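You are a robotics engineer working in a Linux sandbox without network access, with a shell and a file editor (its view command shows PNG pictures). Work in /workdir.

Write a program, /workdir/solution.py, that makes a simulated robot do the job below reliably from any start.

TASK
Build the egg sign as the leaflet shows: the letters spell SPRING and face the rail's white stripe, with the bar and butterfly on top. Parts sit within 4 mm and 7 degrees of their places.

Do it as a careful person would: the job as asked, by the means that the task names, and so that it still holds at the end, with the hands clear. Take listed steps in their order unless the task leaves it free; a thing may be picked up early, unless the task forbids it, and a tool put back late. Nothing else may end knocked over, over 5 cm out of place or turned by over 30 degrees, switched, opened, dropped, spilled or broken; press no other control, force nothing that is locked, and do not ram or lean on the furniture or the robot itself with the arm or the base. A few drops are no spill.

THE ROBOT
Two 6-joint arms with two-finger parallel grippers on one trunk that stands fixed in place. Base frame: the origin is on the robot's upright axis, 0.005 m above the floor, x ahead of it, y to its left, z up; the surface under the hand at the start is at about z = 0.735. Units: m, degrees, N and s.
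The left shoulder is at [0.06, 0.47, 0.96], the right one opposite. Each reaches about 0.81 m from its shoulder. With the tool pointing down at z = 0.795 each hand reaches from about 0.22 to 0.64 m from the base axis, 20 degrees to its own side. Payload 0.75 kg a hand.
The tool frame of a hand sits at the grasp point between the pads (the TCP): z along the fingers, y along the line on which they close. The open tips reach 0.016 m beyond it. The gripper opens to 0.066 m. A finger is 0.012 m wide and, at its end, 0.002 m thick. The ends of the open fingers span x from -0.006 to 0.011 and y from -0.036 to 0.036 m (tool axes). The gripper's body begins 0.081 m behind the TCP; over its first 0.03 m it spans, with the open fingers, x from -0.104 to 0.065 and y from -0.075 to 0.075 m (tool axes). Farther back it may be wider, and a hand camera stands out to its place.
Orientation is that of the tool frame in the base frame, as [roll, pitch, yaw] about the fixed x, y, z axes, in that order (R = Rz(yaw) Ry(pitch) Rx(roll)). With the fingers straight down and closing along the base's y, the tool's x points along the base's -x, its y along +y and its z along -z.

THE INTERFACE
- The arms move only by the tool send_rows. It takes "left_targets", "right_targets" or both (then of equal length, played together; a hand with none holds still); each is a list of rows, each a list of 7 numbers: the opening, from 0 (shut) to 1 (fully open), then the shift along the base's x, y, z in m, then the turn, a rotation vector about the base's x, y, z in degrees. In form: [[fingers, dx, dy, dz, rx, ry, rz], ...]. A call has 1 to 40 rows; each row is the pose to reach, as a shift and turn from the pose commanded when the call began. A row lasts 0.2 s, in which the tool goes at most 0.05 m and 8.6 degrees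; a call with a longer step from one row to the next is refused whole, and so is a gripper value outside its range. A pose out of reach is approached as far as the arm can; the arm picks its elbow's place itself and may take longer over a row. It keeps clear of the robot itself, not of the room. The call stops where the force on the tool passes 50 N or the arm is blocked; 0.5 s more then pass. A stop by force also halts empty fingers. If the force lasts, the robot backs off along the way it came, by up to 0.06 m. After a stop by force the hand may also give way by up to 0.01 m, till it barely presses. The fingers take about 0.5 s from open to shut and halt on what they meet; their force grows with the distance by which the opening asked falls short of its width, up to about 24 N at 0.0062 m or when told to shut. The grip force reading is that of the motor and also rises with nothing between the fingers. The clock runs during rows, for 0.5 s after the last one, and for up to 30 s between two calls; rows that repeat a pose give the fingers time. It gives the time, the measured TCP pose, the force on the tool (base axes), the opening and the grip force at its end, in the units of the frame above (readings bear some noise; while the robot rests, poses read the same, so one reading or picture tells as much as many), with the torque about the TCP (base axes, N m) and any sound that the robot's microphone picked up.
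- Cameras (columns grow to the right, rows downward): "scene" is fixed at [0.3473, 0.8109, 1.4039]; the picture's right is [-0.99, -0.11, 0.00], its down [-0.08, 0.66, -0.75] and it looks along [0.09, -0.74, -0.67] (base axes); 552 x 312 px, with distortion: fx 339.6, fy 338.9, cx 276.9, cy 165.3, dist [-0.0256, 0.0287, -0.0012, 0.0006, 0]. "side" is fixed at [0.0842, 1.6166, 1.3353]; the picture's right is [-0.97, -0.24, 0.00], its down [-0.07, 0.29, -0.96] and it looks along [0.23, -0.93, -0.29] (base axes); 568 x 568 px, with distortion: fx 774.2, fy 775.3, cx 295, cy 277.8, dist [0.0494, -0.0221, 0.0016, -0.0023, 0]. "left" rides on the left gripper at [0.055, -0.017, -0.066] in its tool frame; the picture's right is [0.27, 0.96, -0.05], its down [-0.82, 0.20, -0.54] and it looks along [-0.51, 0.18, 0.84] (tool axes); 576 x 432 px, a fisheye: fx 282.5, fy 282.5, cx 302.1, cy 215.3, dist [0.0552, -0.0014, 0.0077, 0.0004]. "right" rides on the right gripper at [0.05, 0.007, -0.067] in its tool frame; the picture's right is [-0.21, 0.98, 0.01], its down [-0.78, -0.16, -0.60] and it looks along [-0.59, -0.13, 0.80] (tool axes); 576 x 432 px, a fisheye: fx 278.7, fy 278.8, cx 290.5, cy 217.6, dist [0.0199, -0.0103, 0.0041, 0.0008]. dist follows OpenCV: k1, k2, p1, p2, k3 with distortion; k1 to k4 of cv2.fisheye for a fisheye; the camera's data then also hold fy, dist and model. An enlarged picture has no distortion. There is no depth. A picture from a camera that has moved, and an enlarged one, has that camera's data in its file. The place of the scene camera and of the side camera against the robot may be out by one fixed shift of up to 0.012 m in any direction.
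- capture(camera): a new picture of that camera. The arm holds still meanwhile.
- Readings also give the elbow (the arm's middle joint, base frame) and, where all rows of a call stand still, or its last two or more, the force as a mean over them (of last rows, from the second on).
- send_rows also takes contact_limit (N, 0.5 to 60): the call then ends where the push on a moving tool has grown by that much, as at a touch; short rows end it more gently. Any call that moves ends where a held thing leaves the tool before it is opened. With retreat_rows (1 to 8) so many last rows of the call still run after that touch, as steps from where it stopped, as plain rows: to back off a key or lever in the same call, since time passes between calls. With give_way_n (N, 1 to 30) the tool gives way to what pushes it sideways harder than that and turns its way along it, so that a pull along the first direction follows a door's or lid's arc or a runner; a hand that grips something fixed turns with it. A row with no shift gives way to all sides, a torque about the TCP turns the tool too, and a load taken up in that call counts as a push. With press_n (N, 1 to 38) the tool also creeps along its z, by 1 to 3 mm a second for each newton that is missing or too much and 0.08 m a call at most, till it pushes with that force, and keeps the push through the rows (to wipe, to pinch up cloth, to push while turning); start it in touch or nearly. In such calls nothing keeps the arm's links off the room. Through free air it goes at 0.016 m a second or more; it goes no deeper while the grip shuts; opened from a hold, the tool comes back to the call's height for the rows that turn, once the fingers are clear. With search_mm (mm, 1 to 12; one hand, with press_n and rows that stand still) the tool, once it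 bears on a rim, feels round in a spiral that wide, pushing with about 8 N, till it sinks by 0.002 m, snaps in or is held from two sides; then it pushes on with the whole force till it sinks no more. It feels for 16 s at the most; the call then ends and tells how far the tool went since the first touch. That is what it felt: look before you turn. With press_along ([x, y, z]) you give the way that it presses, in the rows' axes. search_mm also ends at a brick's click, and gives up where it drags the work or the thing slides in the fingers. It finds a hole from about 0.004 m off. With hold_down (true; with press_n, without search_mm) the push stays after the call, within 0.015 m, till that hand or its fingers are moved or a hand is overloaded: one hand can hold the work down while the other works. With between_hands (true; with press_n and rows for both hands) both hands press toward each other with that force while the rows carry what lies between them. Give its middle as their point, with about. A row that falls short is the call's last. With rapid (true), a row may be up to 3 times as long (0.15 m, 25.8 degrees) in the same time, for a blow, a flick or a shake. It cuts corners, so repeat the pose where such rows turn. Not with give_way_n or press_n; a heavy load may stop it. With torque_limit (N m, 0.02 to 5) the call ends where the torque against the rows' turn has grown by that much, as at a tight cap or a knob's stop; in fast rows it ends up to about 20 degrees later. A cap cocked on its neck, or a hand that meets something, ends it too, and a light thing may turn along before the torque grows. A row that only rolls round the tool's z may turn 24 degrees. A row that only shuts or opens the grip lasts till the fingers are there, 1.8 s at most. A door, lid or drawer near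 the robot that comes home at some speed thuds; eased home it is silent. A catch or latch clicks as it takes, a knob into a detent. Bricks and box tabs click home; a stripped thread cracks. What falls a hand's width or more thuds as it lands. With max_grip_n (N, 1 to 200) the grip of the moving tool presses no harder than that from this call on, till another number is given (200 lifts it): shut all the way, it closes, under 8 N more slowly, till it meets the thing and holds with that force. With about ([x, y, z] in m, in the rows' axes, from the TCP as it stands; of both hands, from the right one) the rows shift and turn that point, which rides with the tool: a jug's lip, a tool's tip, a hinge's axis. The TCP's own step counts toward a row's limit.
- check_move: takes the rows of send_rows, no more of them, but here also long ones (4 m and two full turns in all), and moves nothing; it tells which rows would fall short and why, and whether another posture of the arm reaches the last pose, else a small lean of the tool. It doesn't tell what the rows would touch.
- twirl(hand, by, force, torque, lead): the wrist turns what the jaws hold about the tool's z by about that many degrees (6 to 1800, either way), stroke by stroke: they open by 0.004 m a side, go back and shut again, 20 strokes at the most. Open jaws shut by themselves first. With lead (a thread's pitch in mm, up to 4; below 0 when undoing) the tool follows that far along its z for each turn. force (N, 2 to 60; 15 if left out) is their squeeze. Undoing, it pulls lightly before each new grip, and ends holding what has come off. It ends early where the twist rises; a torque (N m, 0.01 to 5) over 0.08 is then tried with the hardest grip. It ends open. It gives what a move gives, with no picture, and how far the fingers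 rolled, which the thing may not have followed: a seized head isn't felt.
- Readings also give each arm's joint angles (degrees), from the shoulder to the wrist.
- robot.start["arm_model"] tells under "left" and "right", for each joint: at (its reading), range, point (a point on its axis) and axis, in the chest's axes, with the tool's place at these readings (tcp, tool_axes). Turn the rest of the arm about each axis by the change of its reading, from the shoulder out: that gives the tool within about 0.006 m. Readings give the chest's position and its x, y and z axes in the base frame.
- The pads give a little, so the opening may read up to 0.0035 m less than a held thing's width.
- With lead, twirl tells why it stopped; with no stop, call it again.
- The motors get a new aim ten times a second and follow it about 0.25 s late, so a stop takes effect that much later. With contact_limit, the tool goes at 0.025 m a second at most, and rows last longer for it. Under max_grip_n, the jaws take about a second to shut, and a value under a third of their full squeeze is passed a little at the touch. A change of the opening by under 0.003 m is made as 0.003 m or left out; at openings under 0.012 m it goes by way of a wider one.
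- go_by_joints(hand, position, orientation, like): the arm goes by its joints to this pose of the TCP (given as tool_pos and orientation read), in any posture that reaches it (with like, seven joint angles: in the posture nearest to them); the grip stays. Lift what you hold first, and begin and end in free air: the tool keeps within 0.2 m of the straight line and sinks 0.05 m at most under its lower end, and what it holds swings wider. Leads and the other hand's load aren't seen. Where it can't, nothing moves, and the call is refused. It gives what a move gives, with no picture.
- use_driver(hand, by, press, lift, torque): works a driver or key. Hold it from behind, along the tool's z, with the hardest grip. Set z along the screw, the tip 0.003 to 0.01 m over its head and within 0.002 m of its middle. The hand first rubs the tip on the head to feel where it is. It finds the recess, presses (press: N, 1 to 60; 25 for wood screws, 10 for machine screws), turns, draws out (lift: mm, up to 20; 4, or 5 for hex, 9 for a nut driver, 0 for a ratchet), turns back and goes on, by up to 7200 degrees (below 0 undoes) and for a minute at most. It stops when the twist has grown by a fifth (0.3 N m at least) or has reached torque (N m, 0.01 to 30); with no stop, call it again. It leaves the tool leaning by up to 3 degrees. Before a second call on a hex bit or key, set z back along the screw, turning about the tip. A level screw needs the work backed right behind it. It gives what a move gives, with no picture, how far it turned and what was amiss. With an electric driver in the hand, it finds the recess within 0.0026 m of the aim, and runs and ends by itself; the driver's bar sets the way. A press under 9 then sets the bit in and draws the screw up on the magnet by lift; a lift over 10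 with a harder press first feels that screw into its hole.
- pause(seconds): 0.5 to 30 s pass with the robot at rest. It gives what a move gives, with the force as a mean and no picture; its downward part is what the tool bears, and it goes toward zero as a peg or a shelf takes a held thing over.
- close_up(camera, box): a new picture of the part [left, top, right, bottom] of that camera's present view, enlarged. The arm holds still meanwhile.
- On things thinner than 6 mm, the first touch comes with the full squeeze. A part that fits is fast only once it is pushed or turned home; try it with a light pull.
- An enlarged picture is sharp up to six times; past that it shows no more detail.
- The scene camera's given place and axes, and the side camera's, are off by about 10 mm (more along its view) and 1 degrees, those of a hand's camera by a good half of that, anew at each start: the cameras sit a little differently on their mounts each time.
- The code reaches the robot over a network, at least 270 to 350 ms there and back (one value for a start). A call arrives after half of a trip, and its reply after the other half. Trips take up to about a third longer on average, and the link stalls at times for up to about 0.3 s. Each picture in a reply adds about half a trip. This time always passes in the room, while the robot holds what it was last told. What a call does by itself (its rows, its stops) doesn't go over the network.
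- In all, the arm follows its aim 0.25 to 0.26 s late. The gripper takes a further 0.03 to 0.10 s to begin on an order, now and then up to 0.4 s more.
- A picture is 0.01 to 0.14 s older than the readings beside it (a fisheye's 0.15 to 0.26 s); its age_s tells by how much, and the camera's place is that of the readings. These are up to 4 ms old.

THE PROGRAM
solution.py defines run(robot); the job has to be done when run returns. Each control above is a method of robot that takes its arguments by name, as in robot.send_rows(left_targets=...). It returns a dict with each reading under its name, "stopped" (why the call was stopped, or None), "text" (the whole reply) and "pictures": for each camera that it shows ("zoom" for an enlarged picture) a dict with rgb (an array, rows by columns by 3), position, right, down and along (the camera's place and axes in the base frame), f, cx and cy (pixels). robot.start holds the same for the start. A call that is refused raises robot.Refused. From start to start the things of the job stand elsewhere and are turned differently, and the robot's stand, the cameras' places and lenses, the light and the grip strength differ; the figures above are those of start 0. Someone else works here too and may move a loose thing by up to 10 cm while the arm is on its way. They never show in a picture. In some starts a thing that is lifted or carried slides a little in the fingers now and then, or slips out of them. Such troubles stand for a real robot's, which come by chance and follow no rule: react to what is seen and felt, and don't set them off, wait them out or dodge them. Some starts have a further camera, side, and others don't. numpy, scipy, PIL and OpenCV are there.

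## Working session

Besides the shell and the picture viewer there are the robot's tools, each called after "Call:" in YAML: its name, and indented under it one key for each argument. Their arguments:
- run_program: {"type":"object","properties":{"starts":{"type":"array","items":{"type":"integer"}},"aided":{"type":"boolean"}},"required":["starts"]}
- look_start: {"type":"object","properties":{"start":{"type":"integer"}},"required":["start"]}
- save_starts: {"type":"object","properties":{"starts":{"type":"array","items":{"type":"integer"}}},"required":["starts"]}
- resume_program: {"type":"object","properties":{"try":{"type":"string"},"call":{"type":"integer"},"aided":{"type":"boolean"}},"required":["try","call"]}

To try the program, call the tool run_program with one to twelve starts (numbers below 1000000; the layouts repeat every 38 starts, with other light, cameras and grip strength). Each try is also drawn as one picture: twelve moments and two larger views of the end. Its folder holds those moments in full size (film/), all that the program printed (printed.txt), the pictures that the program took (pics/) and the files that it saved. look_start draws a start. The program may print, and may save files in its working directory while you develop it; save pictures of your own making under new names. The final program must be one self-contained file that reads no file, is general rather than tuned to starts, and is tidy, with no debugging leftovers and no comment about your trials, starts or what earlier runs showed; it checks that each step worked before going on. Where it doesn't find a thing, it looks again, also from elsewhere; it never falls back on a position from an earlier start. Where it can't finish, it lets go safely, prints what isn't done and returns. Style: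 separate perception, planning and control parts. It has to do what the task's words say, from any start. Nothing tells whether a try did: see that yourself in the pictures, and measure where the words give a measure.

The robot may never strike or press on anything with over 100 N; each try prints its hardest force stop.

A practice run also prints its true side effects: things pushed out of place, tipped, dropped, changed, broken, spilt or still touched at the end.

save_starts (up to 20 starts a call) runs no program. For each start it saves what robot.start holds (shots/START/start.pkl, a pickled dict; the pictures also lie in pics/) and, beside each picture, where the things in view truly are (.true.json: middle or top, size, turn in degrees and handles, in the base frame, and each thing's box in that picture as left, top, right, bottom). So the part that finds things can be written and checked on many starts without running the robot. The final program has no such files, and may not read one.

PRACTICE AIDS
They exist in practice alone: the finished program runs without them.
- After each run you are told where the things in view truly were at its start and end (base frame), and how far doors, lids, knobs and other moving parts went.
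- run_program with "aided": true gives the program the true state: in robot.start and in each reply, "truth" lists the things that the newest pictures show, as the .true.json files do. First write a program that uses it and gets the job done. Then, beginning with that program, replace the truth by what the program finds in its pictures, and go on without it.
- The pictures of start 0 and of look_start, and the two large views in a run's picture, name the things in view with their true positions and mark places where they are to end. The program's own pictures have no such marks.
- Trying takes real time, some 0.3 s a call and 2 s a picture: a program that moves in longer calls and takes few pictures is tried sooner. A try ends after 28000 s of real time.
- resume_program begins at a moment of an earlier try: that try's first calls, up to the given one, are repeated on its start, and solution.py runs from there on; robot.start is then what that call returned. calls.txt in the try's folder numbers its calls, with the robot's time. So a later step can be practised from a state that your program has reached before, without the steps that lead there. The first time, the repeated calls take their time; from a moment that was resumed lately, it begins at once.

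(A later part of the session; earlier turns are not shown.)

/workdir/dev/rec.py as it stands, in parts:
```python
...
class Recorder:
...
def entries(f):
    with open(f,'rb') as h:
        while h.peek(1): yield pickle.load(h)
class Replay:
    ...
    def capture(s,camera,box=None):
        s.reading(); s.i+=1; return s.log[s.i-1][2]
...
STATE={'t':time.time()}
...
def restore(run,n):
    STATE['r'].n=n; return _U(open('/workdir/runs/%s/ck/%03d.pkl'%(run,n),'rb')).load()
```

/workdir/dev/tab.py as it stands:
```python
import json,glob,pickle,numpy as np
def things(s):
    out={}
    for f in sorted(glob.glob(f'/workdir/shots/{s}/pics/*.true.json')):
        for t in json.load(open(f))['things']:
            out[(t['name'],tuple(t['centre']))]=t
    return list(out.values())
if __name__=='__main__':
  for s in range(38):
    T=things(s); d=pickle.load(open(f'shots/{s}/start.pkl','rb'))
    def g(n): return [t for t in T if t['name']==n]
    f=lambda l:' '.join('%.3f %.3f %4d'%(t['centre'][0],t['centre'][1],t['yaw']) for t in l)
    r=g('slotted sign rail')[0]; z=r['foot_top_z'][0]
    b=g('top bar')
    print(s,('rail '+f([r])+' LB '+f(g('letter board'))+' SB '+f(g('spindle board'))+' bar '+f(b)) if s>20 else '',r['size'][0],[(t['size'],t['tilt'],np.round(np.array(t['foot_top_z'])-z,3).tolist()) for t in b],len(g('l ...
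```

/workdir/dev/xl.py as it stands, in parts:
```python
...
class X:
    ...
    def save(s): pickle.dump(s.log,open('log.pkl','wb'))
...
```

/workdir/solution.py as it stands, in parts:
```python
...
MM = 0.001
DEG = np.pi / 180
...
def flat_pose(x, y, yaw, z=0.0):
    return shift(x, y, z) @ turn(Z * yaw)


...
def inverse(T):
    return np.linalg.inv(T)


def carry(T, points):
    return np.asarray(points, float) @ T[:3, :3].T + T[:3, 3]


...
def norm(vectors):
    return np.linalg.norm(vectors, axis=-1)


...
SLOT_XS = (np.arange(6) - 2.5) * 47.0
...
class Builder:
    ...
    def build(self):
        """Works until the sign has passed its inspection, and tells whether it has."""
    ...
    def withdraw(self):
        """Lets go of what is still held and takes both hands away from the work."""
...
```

```bash
cd /workdir; cat src/a_head.py; cat dev/dv.py; cat dev/rp.py; ls runs/026_start170; cat runs/026_start170/printed.txt | head -20
```

```text
"""Builds the egg sign: six letter eggs and two spindles in the rail, then the bar and the butterfly.

The file has five parts:
  geometry    poses and the shapes of the kit and of the hand
  control     the arms: kinematics, friction compensation, moves
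  perception  fits the shapes to the edges in the pictures, which also calibrates the arms
  planning    grasps, viewpoints and where to slide the work so that it can be reached
  task        the steps of the leaflet, each one checked by looking
Lengths are in metres and angles in radians.
"""
import collections
import functools
import itertools
from dataclasses import dataclass, replace

import cv2
import numpy as np
from scipy import ndimage
from scipy.optimize import linear_sum_assignment
from scipy.spatial import ConvexHull
from scipy.spatial.distance import cdist
from scipy.spatial.transform import Rotation

MM = 0.001
DEG = np.pi / 180
X, Y, Z = np.eye(3)


class Trouble(Exception):
    """A step did not work."""


# ====================================================================== geometry: poses

def pose(rotation=None, position=(0, 0, 0)):
    result = np.eye(4)
    if rotation is not None:
        result[:3, :3] = rotation
    result[:3, 3] = position
    return result


def poses(rotations, positions):
    result = np.zeros(np.broadcast_shapes(rotations.shape[:-2], np.shape(positions)[:-1]) + (4, 4))
    result[..., :3, :3], result[..., :3, 3], result[..., 3, 3] = rotations, positions, 1
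    return result


def about_y(angle):
    c, s, o = np.cos(angle), np.sin(angle), np.zeros_like(angle)
    return np.stack([c, o, s, o, o + 1, o, -s, o, c], -1).reshape(*np.shape(angle), 3, 3)


def about_z(angle):
    c, s, o = np.cos(angle), np.sin(angle), np.zeros_like(angle)
    return np.stack([c, -s, o, s, c, o, o, o, o + 1], -1).reshape(*np.shape(angle), 3, 3)


def shift(x=0.0, y=0.0, z=0.0):
    return pose(None, (x, y, z))


def turn(vector):
    return pose(cv2.Rodrigues(np.array(vector, float))[0])


def turns(count):
    return np.array([turn(Z * 2 * np.pi * k / count) for k in range(count)])


def flat_pose(x, y, yaw, z=0.0):
    return shift(x, y, z) @ turn(Z * yaw)


def from_twist(twist):
    return pose(cv2.Rodrigues(np.array(twist[3:], float))[0], twist[:3])


def inverse(T):
    return np.linalg.inv(T)


def carry(T, points):
    return np.asarray(points, float) @ T[:3, :3].T + T[:3, 3]


def carry_each(frames, points):
    return points @ np.swapaxes(frames[..., :3, :3], -1, -2) + frames[..., None, :3, 3]


def rotation_vector(R):
    return Rotation.from_matrix(R[..., :3, :3]).as_rotvec()


def difference(goal, now):
    """The shift and the turn, in the outer axes, that lead from one pose to the other."""
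    return np.r_[goal[:3, 3] - now[:3, 3], rotation_vector(goal[:3, :3] @ now[:3, :3].T)]


def moved(T, step):
    return pose(turn(step[3:])[:3, :3] @ T[:3, :3], T[:3, 3] + step[:3])


def between(start, end, fraction):
    return moved(start, difference(end, start) * fraction)


def yaw_of(T):
    return np.arctan2(T[1, 0], T[0, 0])


def wrap(angle):
    return (angle + np.pi) % (2 * np.pi) - np.pi


def norm(vectors):
    return np.linalg.norm(vectors, axis=-1)


def unit(vectors):
    vectors = np.asarray(vectors, float)
    return vectors / np.maximum(norm(vectors), 1e-12)[..., None]


def beyond(planes, points):
    """How far points lie outside a convex patch of the table, given by the equations of its sides."""
    return (points[..., :2] @ planes[:, :2].T + planes[:, 2]).max(-1)


def spreads(mm, degrees):
    return np.r_[np.ones(3) * mm * MM, np.ones(3) * degrees * DEG]


class Numbers:
    """An array that perception may adjust."""

    def __init__(self, values):
        self.state = np.array(values, float)

    def step_from(self, state, step):
        self.state = state + step


class Frame:
    """A pose that perception may adjust. Its state is relative to the parent on which it rides."""

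    def __init__(self, state=None, parent=None):
        self.state = np.eye(4) if state is None else state
        self.parent = parent

    @property
    def pose(self):
        return self.state if self.parent is None else self.parent.pose @ self.state

    @property
    def position(self):
        return self.pose[:3, 3]

    def put(self, T, parent=None):
        self.parent = parent
        self.state = T if parent is None else inverse(parent.pose) @ T

    def step_from(self, state, step):
        self.state = state @ from_twist(step)

# dev: load the source parts into one namespace, drawing helpers
import glob,sys,pickle,time,json,os
sys.path.insert(0,'/workdir/dev')
for _f in sorted(glob.glob(os.environ.get('SRC','/workdir/src')+'/*.py')): exec(compile(open(_f).read(),_f,'exec'),globals())
from mont import mont
from tab import things
np.set_printoptions(precision=3,suppress=True,linewidth=200)
def draw(view,bodies,others=(),k=1):
    im=np.ascontiguousarray(np.clip(view.image*200,0,255).astype(np.uint8)[...,::-1]); im=cv2.resize(im,None,fx=k,fy=k,interpolation=cv2.INTER_CUBIC)
    for b in bodies:
        o=Outline(view,b,others or bodies)
        if not len(o): continue
        for p,a in zip(o.pixels,o.agreement()): cv2.circle(im,tuple((((p+.5)*k-.5)*8).astype(int)),8,(0,255,0) if a else (0,0,255),-1,cv2.LINE_AA,3)
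    return im
def truthpose(t): return flat_pose(*t['centre'][:2],t['yaw']*DEG,t['foot_top_z'][0])
def edge_report(outlines,minn=30,lim=.1):
    """mean offset of each model line over many fitted views, in drawing mm"""
    by={}
    for o in outlines:
        o.project();o.match(7); sh=o.body.shape; a,b=sh._table[:2]
        T=inverse(o.view.camera.pose)@o.body.pose; m=o.planes@T[:3,:3]; r=(o.planes*carry(T,o.points)).sum(1)
        d=norm(o.points[:,None]-a)+norm(o.points[:,None]-b)-norm(a-b); idx=d.argmin(1)
        for i in np.flatnonzero((o.weights>.2)&(d.min(1)<1e-7)): by.setdefault((o.body.name,idx[i]),(sh,[]))[1].append(np.r_[m[i],-r[i]/sh.mm])
    for (n,i),(sh,v) in sorted(by.items()):
        v=np.array(v)
        if len(v)<minn: continue
        x=np.zeros(3)
        for s in (3,2,1,.5,.4,.4):
            w=1/(1+((v[:,:3]@x-v[:,3])/s)**2)**2; x=np.linalg.solve(v[:,:3].T@(v[:,:3]*w[:,None])+np.eye(3)*.01*w.sum(),v[:,:3].T@(w*v[:,3]))
        if norm(x)>lim: print(n,(sh._table[0][i]/sh.mm).round(1),(sh._table[1][i]/sh.mm).round(1),len(v),'%.2f'%w.mean(),x.round(2))
# offline replay helpers
from rec import *
import rec
def begin(run,n=0):
    os.system('mkdir -p /tmp/rp%d; rm -rf /tmp/rp%d/*'%((os.getpid(),)*2)); os.chdir('/tmp/rp%d'%os.getpid()); os.system('ln -sfn /tmp/rp%d /tmp/rp_last'%os.getpid())
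    r=Recorder(Exact('/workdir/runs/%s/rec.pkl'%run,n)); STATE['r']=r
    return (restore(run,n)[0] if n else Builder(r)),r
def survey_views(run,most=16):
    """a fresh builder and the survey's views, whatever moves the program would make now"""
    b,r=begin(run); views=[]
    class R:
        def capture(s,camera): return s.o
    b.eyes.robot=R(); first=None
    for i,name,k,o in entries('/workdir/runs/%s/rec.pkl'%run):
        if isinstance(o,str): continue
        r.note(o)
        if name in('send_rows','go_by_joints'):
            for a in b.arms:
                if a.side+'_targets' in k or k.get('hand')==a.side: a.take_reading(o)
        if name=='close_up': views=views[:8 if len(views)<16 else 16]; break
        if name=='capture':
            b.eyes.robot.o=o; views+=b.eyes.pictures([b.arms[k['camera']=='right']])
            if len(views)>=most: break
    return b,r,views
calls.txt
ck
film
film.png
log.txt
moves.pkl
ov
pics
printed.txt
rec.pkl
solution.py
True
10 done 0 troubles 1178 109
```

```bash
cd /workdir; cat src/b_shapes.py
```

```text
# ====================================================================== geometry: shapes
# The kit is drawn in millimetres at its nominal size; its true scale is measured at each start.
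# An upright part has its origin in the middle of the shoulder on which it stands. The rail's
# stripe and an egg's letter lie toward -y.

WORD = 'SPRING'
RAIL_SIZE = np.array([340.0, 75.0, 26.0])
SLOT_XS = (np.arange(6) - 2.5) * 47.0
SLOT_SIZE = (17.2, 8.2)
HOLE_X = 156.0
HOLE_RADIUS = 4.5
STRIPE = (0.0, -31.0, 320.0, 4.2)
BAR_SIZE = np.array([336.0, 24.0, 14.0])
BAR_SLOT_SIZE = (11.0, 8.0)
SPINDLE_HEIGHT = 88.0
PEG = 20.0
PLATE = 8.0
LETTER_BOARD_SIZE = (220.0, 270.0)
RIDGE_YS = (-70.0, 50.0)
RIDGE_SIZE = (210.0, 30.0, 25.0)
EGG_SEATS = [(x, y, RIDGE_SIZE[2]) for y in RIDGE_YS for x in (-74.0, 0.0, 74.0)]
SPINDLE_BOARD_SIZE = (140.0, 350.0)
SPINDLE_SEATS = [(35.0, -110.0, 31.0), (35.0, -20.0, 31.0)]
BUTTERFLY_SEAT = (35.0, 80.0, 31.0)


def rectangle(x, y, length, width):
    return np.array([(-1, -1), (1, -1), (1, 1), (-1, 1)]) * (length / 2, width / 2) + (x, y)


def ellipse(x, y, a, b=None, slant=0.0, corners=20):
    t = np.arange(corners) * 2 * np.pi / corners
    points = np.c_[a * np.cos(t), (b or a) * np.sin(t)]
    return points @ turn(Z * slant)[:2, :2].T + (x, y)


def level(outline, z):
    return np.insert(outline, 2, z, axis=1)


def upright(outline, y):
    return np.insert(outline, 1, y, axis=1)


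def prism(outline, bottom, top):
    return np.r_[level(outline, bottom), level(outline, top)]


def slab(outline, thickness):
    return np.r_[upright(outline, -thickness / 2), upright(outline, thickness / 2)]


def box(xs, ys, zs):
    return np.array(list(itertools.product(xs, ys, zs)), float)


def tab(length, width, depth, chamfer=1.0):
    return np.r_[prism(rectangle(0, 0, length, width), chamfer - depth, 0),
                 level(rectangle(0, 0, length - 2 * chamfer, width - 2 * chamfer), -depth)]


class Shape:
    """Convex pieces, balls and marks, which together tell what edges a camera sees.
    `strip` is a narrow strip of paint along x, as its y and width; seen from afar its edges blur away."""

    def __init__(self):
        self.pieces = []
        self.balls = []
        self.lines = []
        self.pegs = []
        self.strip = None
        self._table = None

    def add_piece(self, corners, paint, foot=True):
        """Without a paint the piece only hides things; without a foot its lowest edges are left out."""
        corners = np.asarray(corners, float)
        hull = ConvexHull(corners)
        middle = (corners.min(0) + corners.max(0)) / 2
        self.pieces.append((np.unique(hull.equations.round(5), axis=0), middle,
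                            norm(corners - middle).max(), corners[hull.vertices]))
        self.pegs += [hull.equations] * (paint == 'peg')
        if paint is None:
            return
        for face, neighbours in enumerate(hull.neighbors):
            for opposite, other in enumerate(neighbours):
                first, second = hull.equations[[face, other], :3]
                a, b = corners[np.delete(hull.simplices[face], opposite)]
                at_foot = max(a[2], b[2]) < corners[:, 2].min() + 1e-6
                if other < face or first @ second > 0.99999 or (at_foot and not foot):
                    continue
                self.lines.append((a, b, first, second, unit(first + second), False, 0, paint))

    def add_ball(self, centre, radius, paint):
        self.balls.append((np.array(centre, float), radius, paint))

    def add_mark(self, outline, normal, ground, shade):
        """A hole (shade -1) or a light patch (shade +1) in a face whose paint is `ground`."""
        for a, b in zip(outline, np.roll(outline, -1, axis=0)):
            inward = unit(outline.mean(0) - (a + b) / 2)
            self.lines.append((a, b, normal, normal, inward, True, shade, ground))

    @property
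    def paint(self):
        return self.lines[0][-1]

    def corners(self):
        return np.vstack([piece[3] for piece in self.pieces])

    def core(self):
        """Points well inside the shape, at which its paint shows."""
        low, high = self.corners.min(0), self.corners.max(0)
        points = np.random.default_rng(0).uniform(np.r_[low[:2], max(low[2], 0)], high, (4000, 3))
        return points[self.clearance(points) < -3][:60]

    def filling(self):
        """Balls as thick as the shape that fill it: their centres and their radius."""
        low, high = self.corners.min(0), self.corners.max(0)
        radius = (high - low).min() / 2
        centres = box(*(np.linspace(a + radius, b - radius, int((b - a) / (1.6 * radius))) for a, b in zip(low, high)))
        return centres[self.clearance(centres) < -1], radius

    def skin(self):
        """Points spread over the surface, and their normals: of the painted body and of the bare pegs."""
        points = np.random.default_rng(0).uniform(self.corners.min(0) - 1, self.corners.max(0) + 1, (9000, 3))
        points = points[np.abs(self.clearance(points) + 0.3) < 0.3]
        normals = unit(np.stack([self.clearance(points + 0.01 * axis) - self.clearance(points) for axis in (X, Y, Z)], 1))
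        bare = np.any([(points @ planes[:, :3].T + planes[:, 3]).max(1) < 0 for planes in self.pegs], axis=0)
        return {self.paint: (points[~bare][:110], normals[~bare][:110]), 'peg': (points[bare][:30], normals[bare][:30])}

    def edges(self, eye, spacing):
        """Points on the edges that face the eye: place, direction, side away from the paint, shade, paint and
        worth. Points on a long edge are worth less, as they still agree when the shape has slid along it."""
        if self._table is None:
            self._table = [np.array(column) for column in zip(*self.lines)]
        a, b, first, second, away, marked, shade, paint = self._table
        sight = unit(eye - (a + b) / 2)
        facing = np.c_[(sight * first).sum(1), (sight * second).sum(1)]
        shown = (facing.prod(1) < 0) | (marked & (facing.min(1) > 0.15))
        if self.strip is not None:
            y, width = self.strip
            shown &= (np.abs((a + b)[:, 1] / 2 - y) > 0.6 * width) | (width * facing.max(1) > 0.8 * spacing * norm(eye))
        angle = norm(unit(a - eye) - unit(b - eye))
        counts = np.diff(np.floor(np.r_[0, np.cumsum(shown * angle / spacing)] + 0.5)).astype(int)
        counts = np.where(counts > 12, 12 + (counts - 12) // 3, counts)
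        line = np.repeat(np.arange(len(a)), counts)
        along = (np.arange(len(line)) - (np.cumsum(counts) - counts)[line] + 1) / (counts[line] + 1)
        found = [(a[line] + (b - a)[line] * along[:, None], unit(b - a)[line], away[line], shade[line], paint[line],
                  np.where(norm(b - a) > 300, 0.4, 1.0)[line])]
        for centre, radius, ball_paint in self.balls:
            distance = max(norm(eye - centre), 1.01 * radius)
            axis = unit(eye - centre)
            count = int(np.clip(2 * np.pi * radius / distance / spacing, 8, 40))
            t = np.arange(count)[:, None] * 2 * np.pi / count
            across = unit(np.cross(axis, Z + 0.01 * X))
            out = np.cos(t) * across + np.sin(t) * np.cross(axis, across)
            rim = centre + axis * radius ** 2 / distance + out * radius * np.sqrt(1 - (radius / distance) ** 2)
            found.append((rim, np.cross(axis, out), out, np.zeros(count, int), np.full(count, ball_paint), np.ones(count)))
        return [np.concatenate(column) for column in zip(*found)]

    def hides(self, eye, points, margin):
        """Which points lie behind or in the shape, grown by the margin."""
        rays = points - eye
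        lengths = np.maximum((rays ** 2).sum(1), 1e-12)

        def passes(centre, radius):
            nearest = np.clip(rays @ (centre - eye) / lengths, 0, 1)
            return norm(eye + rays * nearest[:, None] - centre) < radius + margin

        hidden = np.zeros(len(points), bool)
        for centre, radius, _ in self.balls:
            hidden |= passes(centre, radius)
        for planes, middle, radius, _ in self.pieces:
            near = np.flatnonzero(passes(middle, radius) & ~hidden)
            if len(near):
                slope = rays[near] @ planes[:, :3].T
                slope[np.abs(slope) < 1e-12] = 1e-12
                meets = (margin - planes[:, 3] - planes[:, :3] @ eye) / slope
                enter = np.where(slope < 0, meets, 0).max(1)
                leave = np.where(slope > 0, meets, 1).min(1)
                hidden[near] = np.maximum(enter, 0) < np.minimum(leave, 1)
        return hidden

    def clearance(self, points):
        """About how far each point lies outside the shape."""
        gaps = [(points @ planes[:, :3].T + planes[:, 3]).max(-1) for planes, *_ in self.pieces]
        gaps += [norm(points - centre) - radius for centre, radius, _ in self.balls]
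        return np.min(gaps, axis=0)


def rail_shape():
    shape = Shape()
    top = RAIL_SIZE[2]
    shape.add_piece(prism(rectangle(0, 0, *RAIL_SIZE[:2]), 0, top), 'brown', foot=False)
    for x in SLOT_XS:
        shape.add_mark(level(rectangle(x, 0, *SLOT_SIZE), top), Z, 'brown', -1)
    for x in (-HOLE_X, HOLE_X):
        shape.add_mark(level(ellipse(x, 0, HOLE_RADIUS), top), Z, 'brown', -1)
    shape.add_mark(level(rectangle(*STRIPE), top + 0.7), Z, 'brown', 1)
    strip = (RAIL_SIZE[1] - STRIPE[3]) / 2 + STRIPE[1]
    shape.strip = (strip - RAIL_SIZE[1]) / 2, strip
    return shape


def bar_shape():
    shape = Shape()
    half = BAR_SIZE[2] / 2
    shape.add_piece(prism(rectangle(0, 0, *BAR_SIZE[:2]), -half, half), 'brown')
    for side, x in itertools.product((-1, 1), (-HOLE_X, HOLE_X)):
        shape.add_mark(level(ellipse(x, 0, HOLE_RADIUS), side * half), side * Z, 'brown', -1)
    shape.add_mark(level(rectangle(0, 0, *BAR_SLOT_SIZE), half), Z, 'brown', -1)
    return shape


def letter_board_shape():
    shape = Shape()
    shape.add_piece(prism(rectangle(0, 0, *LETTER_BOARD_SIZE), 0, PLATE), 'pine')
    for y in RIDGE_YS:
        shape.add_piece(prism(rectangle(0, y, *RIDGE_SIZE[:2]), PLATE, RIDGE_SIZE[2]), None)
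    return shape


def spindle_board_shape():
    shape = Shape()
    shape.add_piece(prism(rectangle(0, 0, *SPINDLE_BOARD_SIZE), 0, PLATE), 'pine')
    for (x, y, z), width in zip(SPINDLE_SEATS + [BUTTERFLY_SEAT], (40, 40, 34)):
        shape.add_piece(prism(rectangle(x, y, 40, width), PLATE, z), None)
    for y in (-100, 100):
        shape.add_piece(prism(rectangle(-36, y, 40, 10), PLATE, 2 * PLATE), None)
    return shape


def egg_shape(paint):
    shape = Shape()
    first = np.arcsin(-25.5 / 29.7)
    t = np.linspace(first, np.pi - first, 33)
    shape.add_piece(slab(np.c_[21 * np.cos(t) * (1 - 0.165 * np.sin(t)), 25.5 + 29.7 * np.sin(t)], 8.3), paint)
    shape.add_piece(tab(16, 7, 14), 'peg')
    return shape


def spindle_shape():
    shape = Shape()
    top = SPINDLE_HEIGHT
    for bottom in (0, top - 14):
        shape.add_piece(prism(ellipse(0, 0, 8), bottom, bottom + 14), 'white')
    for bead in range(4):
        shape.add_ball((0, 0, top / 2 + (bead - 1.5) * 14.8), 8.4, 'white')
    peg, tip = ellipse(0, 0, 4.0, corners=16), ellipse(0, 0, 2.4, corners=16)
    shape.add_piece(np.r_[prism(peg, 2 - PEG, 0), level(tip, -PEG)], 'peg')
    shape.add_piece(np.r_[prism(peg, top, top + PEG - 2), level(tip, top + PEG)], 'peg')
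    return shape


def butterfly_shape():
    shape = Shape()
    for side in (-1, 1):
        shape.add_piece(slab(ellipse(side * 15, 31.3, 12, 17, -side * 33 * DEG, 28), 7.7), 'pink')
        shape.add_piece(slab(ellipse(side * 13, 12.5, 9), 7.7), 'pink')
        for face in (-1, 1):
            shape.add_mark(upright(ellipse(side * 17, 34, 4.6, 6.5), face * 3.9), face * Y, 'pink', 0)
    shape.add_piece(slab(rectangle(0, 18, 14, 36), 8), None)
    shape.add_piece(tab(10, 7, 10), 'peg')
    return shape


# The hand is drawn in its tool frame. A finger's sections are (z, least x, most x, inner y, outer y).
PAD = np.array([3, 0, 8]) * MM
FINGERTIP = np.array([3.7, 0, 16]) * MM
FINGER_END = [(16.0, -1.3, 8.7, 0.0, 1.6), (-15.0, -12.4, 14.8, 3.0, 15.5)]
FINGER_ROOT = [(-15.0, -12.4, 14.8, 3.0, 15.5), (-42.0, -26.0, 29.0, 5.0, 29.0), (-56.0, -29.0, 31.0, 5.0, 32.0),
               (-81.0, -24.0, 24.0, 5.0, 30.0)]


def finger_shape(side):
    shape = Shape()
    for sections, paint in ((FINGER_END, 'black'), (FINGER_ROOT, None)):
        corners = [box((x0, x1), (side * y0, side * y1), [z]) for z, x0, x1, y0, y1 in sections]
        shape.add_piece(np.vstack(corners), paint, foot=False)
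    return shape


def palm_shape():
    shape = Shape()
    shape.add_piece(box((-30, 30), (-75, 75), (-125, -81)), None)
    shape.add_piece(box((-104, 65), (-25, 25), (-150, -81)), None)
    shape.add_piece(prism(ellipse(0, 0, 48, corners=8), -245, -120), None)
    return shape


def link_shape():
    shape = Shape()
    shape.add_piece(prism(ellipse(0, 0, 50, corners=8), -40, 320), None)
    return shape


def camera_shape():
    shape = Shape()
    shape.add_piece(box((-11, 11), (-11, 11), (-24, -2)), None)
    return shape


def trunk_shape(shoulders):
    """The beam and the two sockets on which the arms stand, with the margin that the robot keeps round them."""
    shape = Shape()
    for shoulder in shoulders:
        shape.add_piece(shoulder + box((-120, 125), (-120, 120), (-200, 60)), None)
    shape.add_piece(np.vstack([shoulder + box((-200, 175), (-150, 150), (-400, -125)) for shoulder in shoulders]), None)
    return shape


TRUE_SIZE = Numbers([1.0])


class Body(Frame):
    def __init__(self, name, shape, scale=TRUE_SIZE, state=None, parent=None):
        super().__init__(state, parent)
        self.name, self.shape, self.scale = name, shape, scale
        self.paints = {}

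    @property
    def carrier(self):
        """The body in whose seat this one stands."""
        return self.parent.body if isinstance(self.parent, Seat) else None

    def rides_on(self, body):
        return self is body or (self.carrier is not None and self.carrier.rides_on(body))

    @property
    def mm(self):
        """The length of one millimetre of the drawing."""
        return self.scale.state[0] * MM

    @property
    def drawing(self):
        """Carries points of the drawing into the base frame."""
        return self.pose * [self.mm, self.mm, self.mm, 1]

    def point(self, x=0.0, y=0.0, z=0.0):
        return carry(self.drawing, (x, y, z))

    @property
    def corners(self):
        return carry(self.drawing, self.shape.corners)

    def clearance(self, points):
        return self.shape.clearance(carry(inverse(self.drawing), points)) * self.mm


class Seat:
    """A place on a body at which a part can stand."""

    def __init__(self, body, place):
        self.body, self.place = body, np.array(place, float)

    @property
    def pose(self):
        return self.body.pose @ shift(*(self.place * self.body.mm))
```

```bash
cd /workdir/dev; export OMP_NUM_THREADS=1; python - <<'E'
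from rec import *
T=None
for i,name,k,o in entries('/workdir/runs/026_start170/rec.pkl'):
    if not isinstance(o,str) and o.get('truth'): T=o['truth']
for t in T: print({k:v for k,v in t.items() if k not in('box',)})
E
```

```text
{'name': 'slotted sign rail', 'centre': [0.419, 0.04, 0.758], 'size': [0.335, 0.074, 0.026], 'yaw': -98.0, 'tilt': 0, 'foot_top_z': [0.745, 0.771]}
{'name': 'top bar', 'centre': [0.42, 0.04, 0.864], 'size': [0.331, 0.024, 0.014], 'yaw': -98.0, 'tilt': 0, 'foot_top_z': [0.857, 0.871]}
{'name': 'wooden butterfly', 'centre': [0.42, 0.04, 0.889], 'size': [0.056, 0.008, 0.056], 'yaw': -98.0, 'tilt': 0, 'foot_top_z': [0.861, 0.917]}
{'name': 'beaded spindle', 'centre': [0.442, 0.192, 0.814], 'size': [0.016, 0.016, 0.126], 'yaw': 128.0, 'tilt': 0, 'foot_top_z': [0.751, 0.877]}
{'name': 'beaded spindle', 'centre': [0.397, -0.112, 0.814], 'size': [0.016, 0.016, 0.126], 'yaw': 91.0, 'tilt': 0, 'foot_top_z': [0.751, 0.877]}
{'name': 'letter egg', 'centre': [0.437, 0.154, 0.791], 'size': [0.041, 0.009, 0.068], 'yaw': -98.0, 'tilt': 0, 'foot_top_z': [0.757, 0.825]}
{'name': 'letter egg', 'centre': [0.429, 0.109, 0.791], 'size': [0.041, 0.009, 0.068], 'yaw': -99.0, 'tilt': 0, 'foot_top_z': [0.757, 0.825]}
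{'name': 'letter egg', 'centre': [0.423, 0.063, 0.791], 'size': [0.041, 0.009, 0.068], 'yaw': -99.0, 'tilt': 0, 'foot_top_z': [0.757, 0.825]}
{'name': 'letter egg', 'centre': [0.416, 0.018, 0.791], 'size': [0.041, 0.009, 0.068], 'yaw': -99.0, 'tilt': 0, 'foot_top_z': [0.757, 0.825]}
{'name': 'letter egg', 'centre': [0.409, -0.028, 0.791], 'size': [0.041, 0.009, 0.068], 'yaw': -99.0, 'tilt': 0, 'foot_top_z': [0.757, 0.825]}
{'name': 'letter egg', 'centre': [0.403, -0.074, 0.791], 'size': [0.041, 0.009, 0.068], 'yaw': -99.0, 'tilt': 0, 'foot_top_z': [0.757, 0.825]}
{'name': 'spray bottle', 'centre': [0.514, -0.534, 0.88], 'size': [0.111, 0.058, 0.27], 'yaw': -53.0, 'tilt': 0, 'foot_top_z': [0.745, 1.015]}
```

```bash
cd /workdir/dev; cat >> rec.py <<'E'

def verdict(T):
    """the worst true offsets of the parts from their places, from a list of true things"""
    by={}
    for t in T: by.setdefault(t['name'],[]).append(t)
    try:
        r=by['slotted sign rail'][0]; s=max(r['size'])/.34; R=flat_pose(*r['centre'][:2],r['yaw']*DEG,r['foot_top_z'][0])
        loc=lambda t:carry(inverse(R),t['centre'])/MM/s
        want={'letter egg':[(x,0,46.6) for x in SLOT_XS],'beaded spindle':[(-156,0,70),(156,0,70)],'top bar':[(0,0,121)],'wooden butterfly':[(0,0,146.3)]}
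        d=[];a=[]
        for n,W in want.items():
            L=sorted(by[n],key=lambda t:loc(t)[0]); assert len(L)==len(W)
            for t,w in zip(L,W):
                per={'letter egg':360,'beaded spindle':1e-9}.get(n,180)
                d.append(norm(loc(t)-w)); a.append(max(abs((t['yaw']-r['yaw']+per/2)%per-per/2),t['tilt'] if n!='beaded spindle' else min(t['tilt'],180-t['tilt'])))
        return '%s %.1fmm %.0fdeg'%('GOOD' if max(d)<4 and max(a)<7 else 'BAD',max(d),max(a))
    except (KeyError,AssertionError): return 'UNSEEN'
E
cat > main2.py <<'E'
import sys; sys.path.insert(0,'/workdir/dev')
from rec import *
RESUME=None
def run(robot):
    r=Recorder(robot); STATE['r']=r; STATE['most']=8
    b=restore(*RESUME)[0] if RESUME else Builder(r)
    try: print(b.build()); b.withdraw()
    except KeyboardInterrupt: print('too many troubles')
    except Exception: traceback.print_exc(-2)
    r.save(); T=r.capture(camera='scene').get('truth')
    print(sum(s.done for s in b.steps),'done',STATE.get('troubles',0),'troubles',round(time.time()-STATE['t']),round(time.process_time()),verdict(T) if T else '')
E
python - <<'E'
from rec import *
for run in ('026_start170','026_start171','026_start169'):
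    for i,name,k,o in entries('/workdir/runs/%s/rec.pkl'%run):
        if not isinstance(o,str) and o.get('truth'): T=o['truth']
    print(verdict(T))
E
cp main2.py ../solution.py; rm -rf ../runs/02[0-4]*/pics
```

```text
GOOD 2.0mm 1deg
BAD 1.2mm 180deg
GOOD 1.7mm 1deg
```

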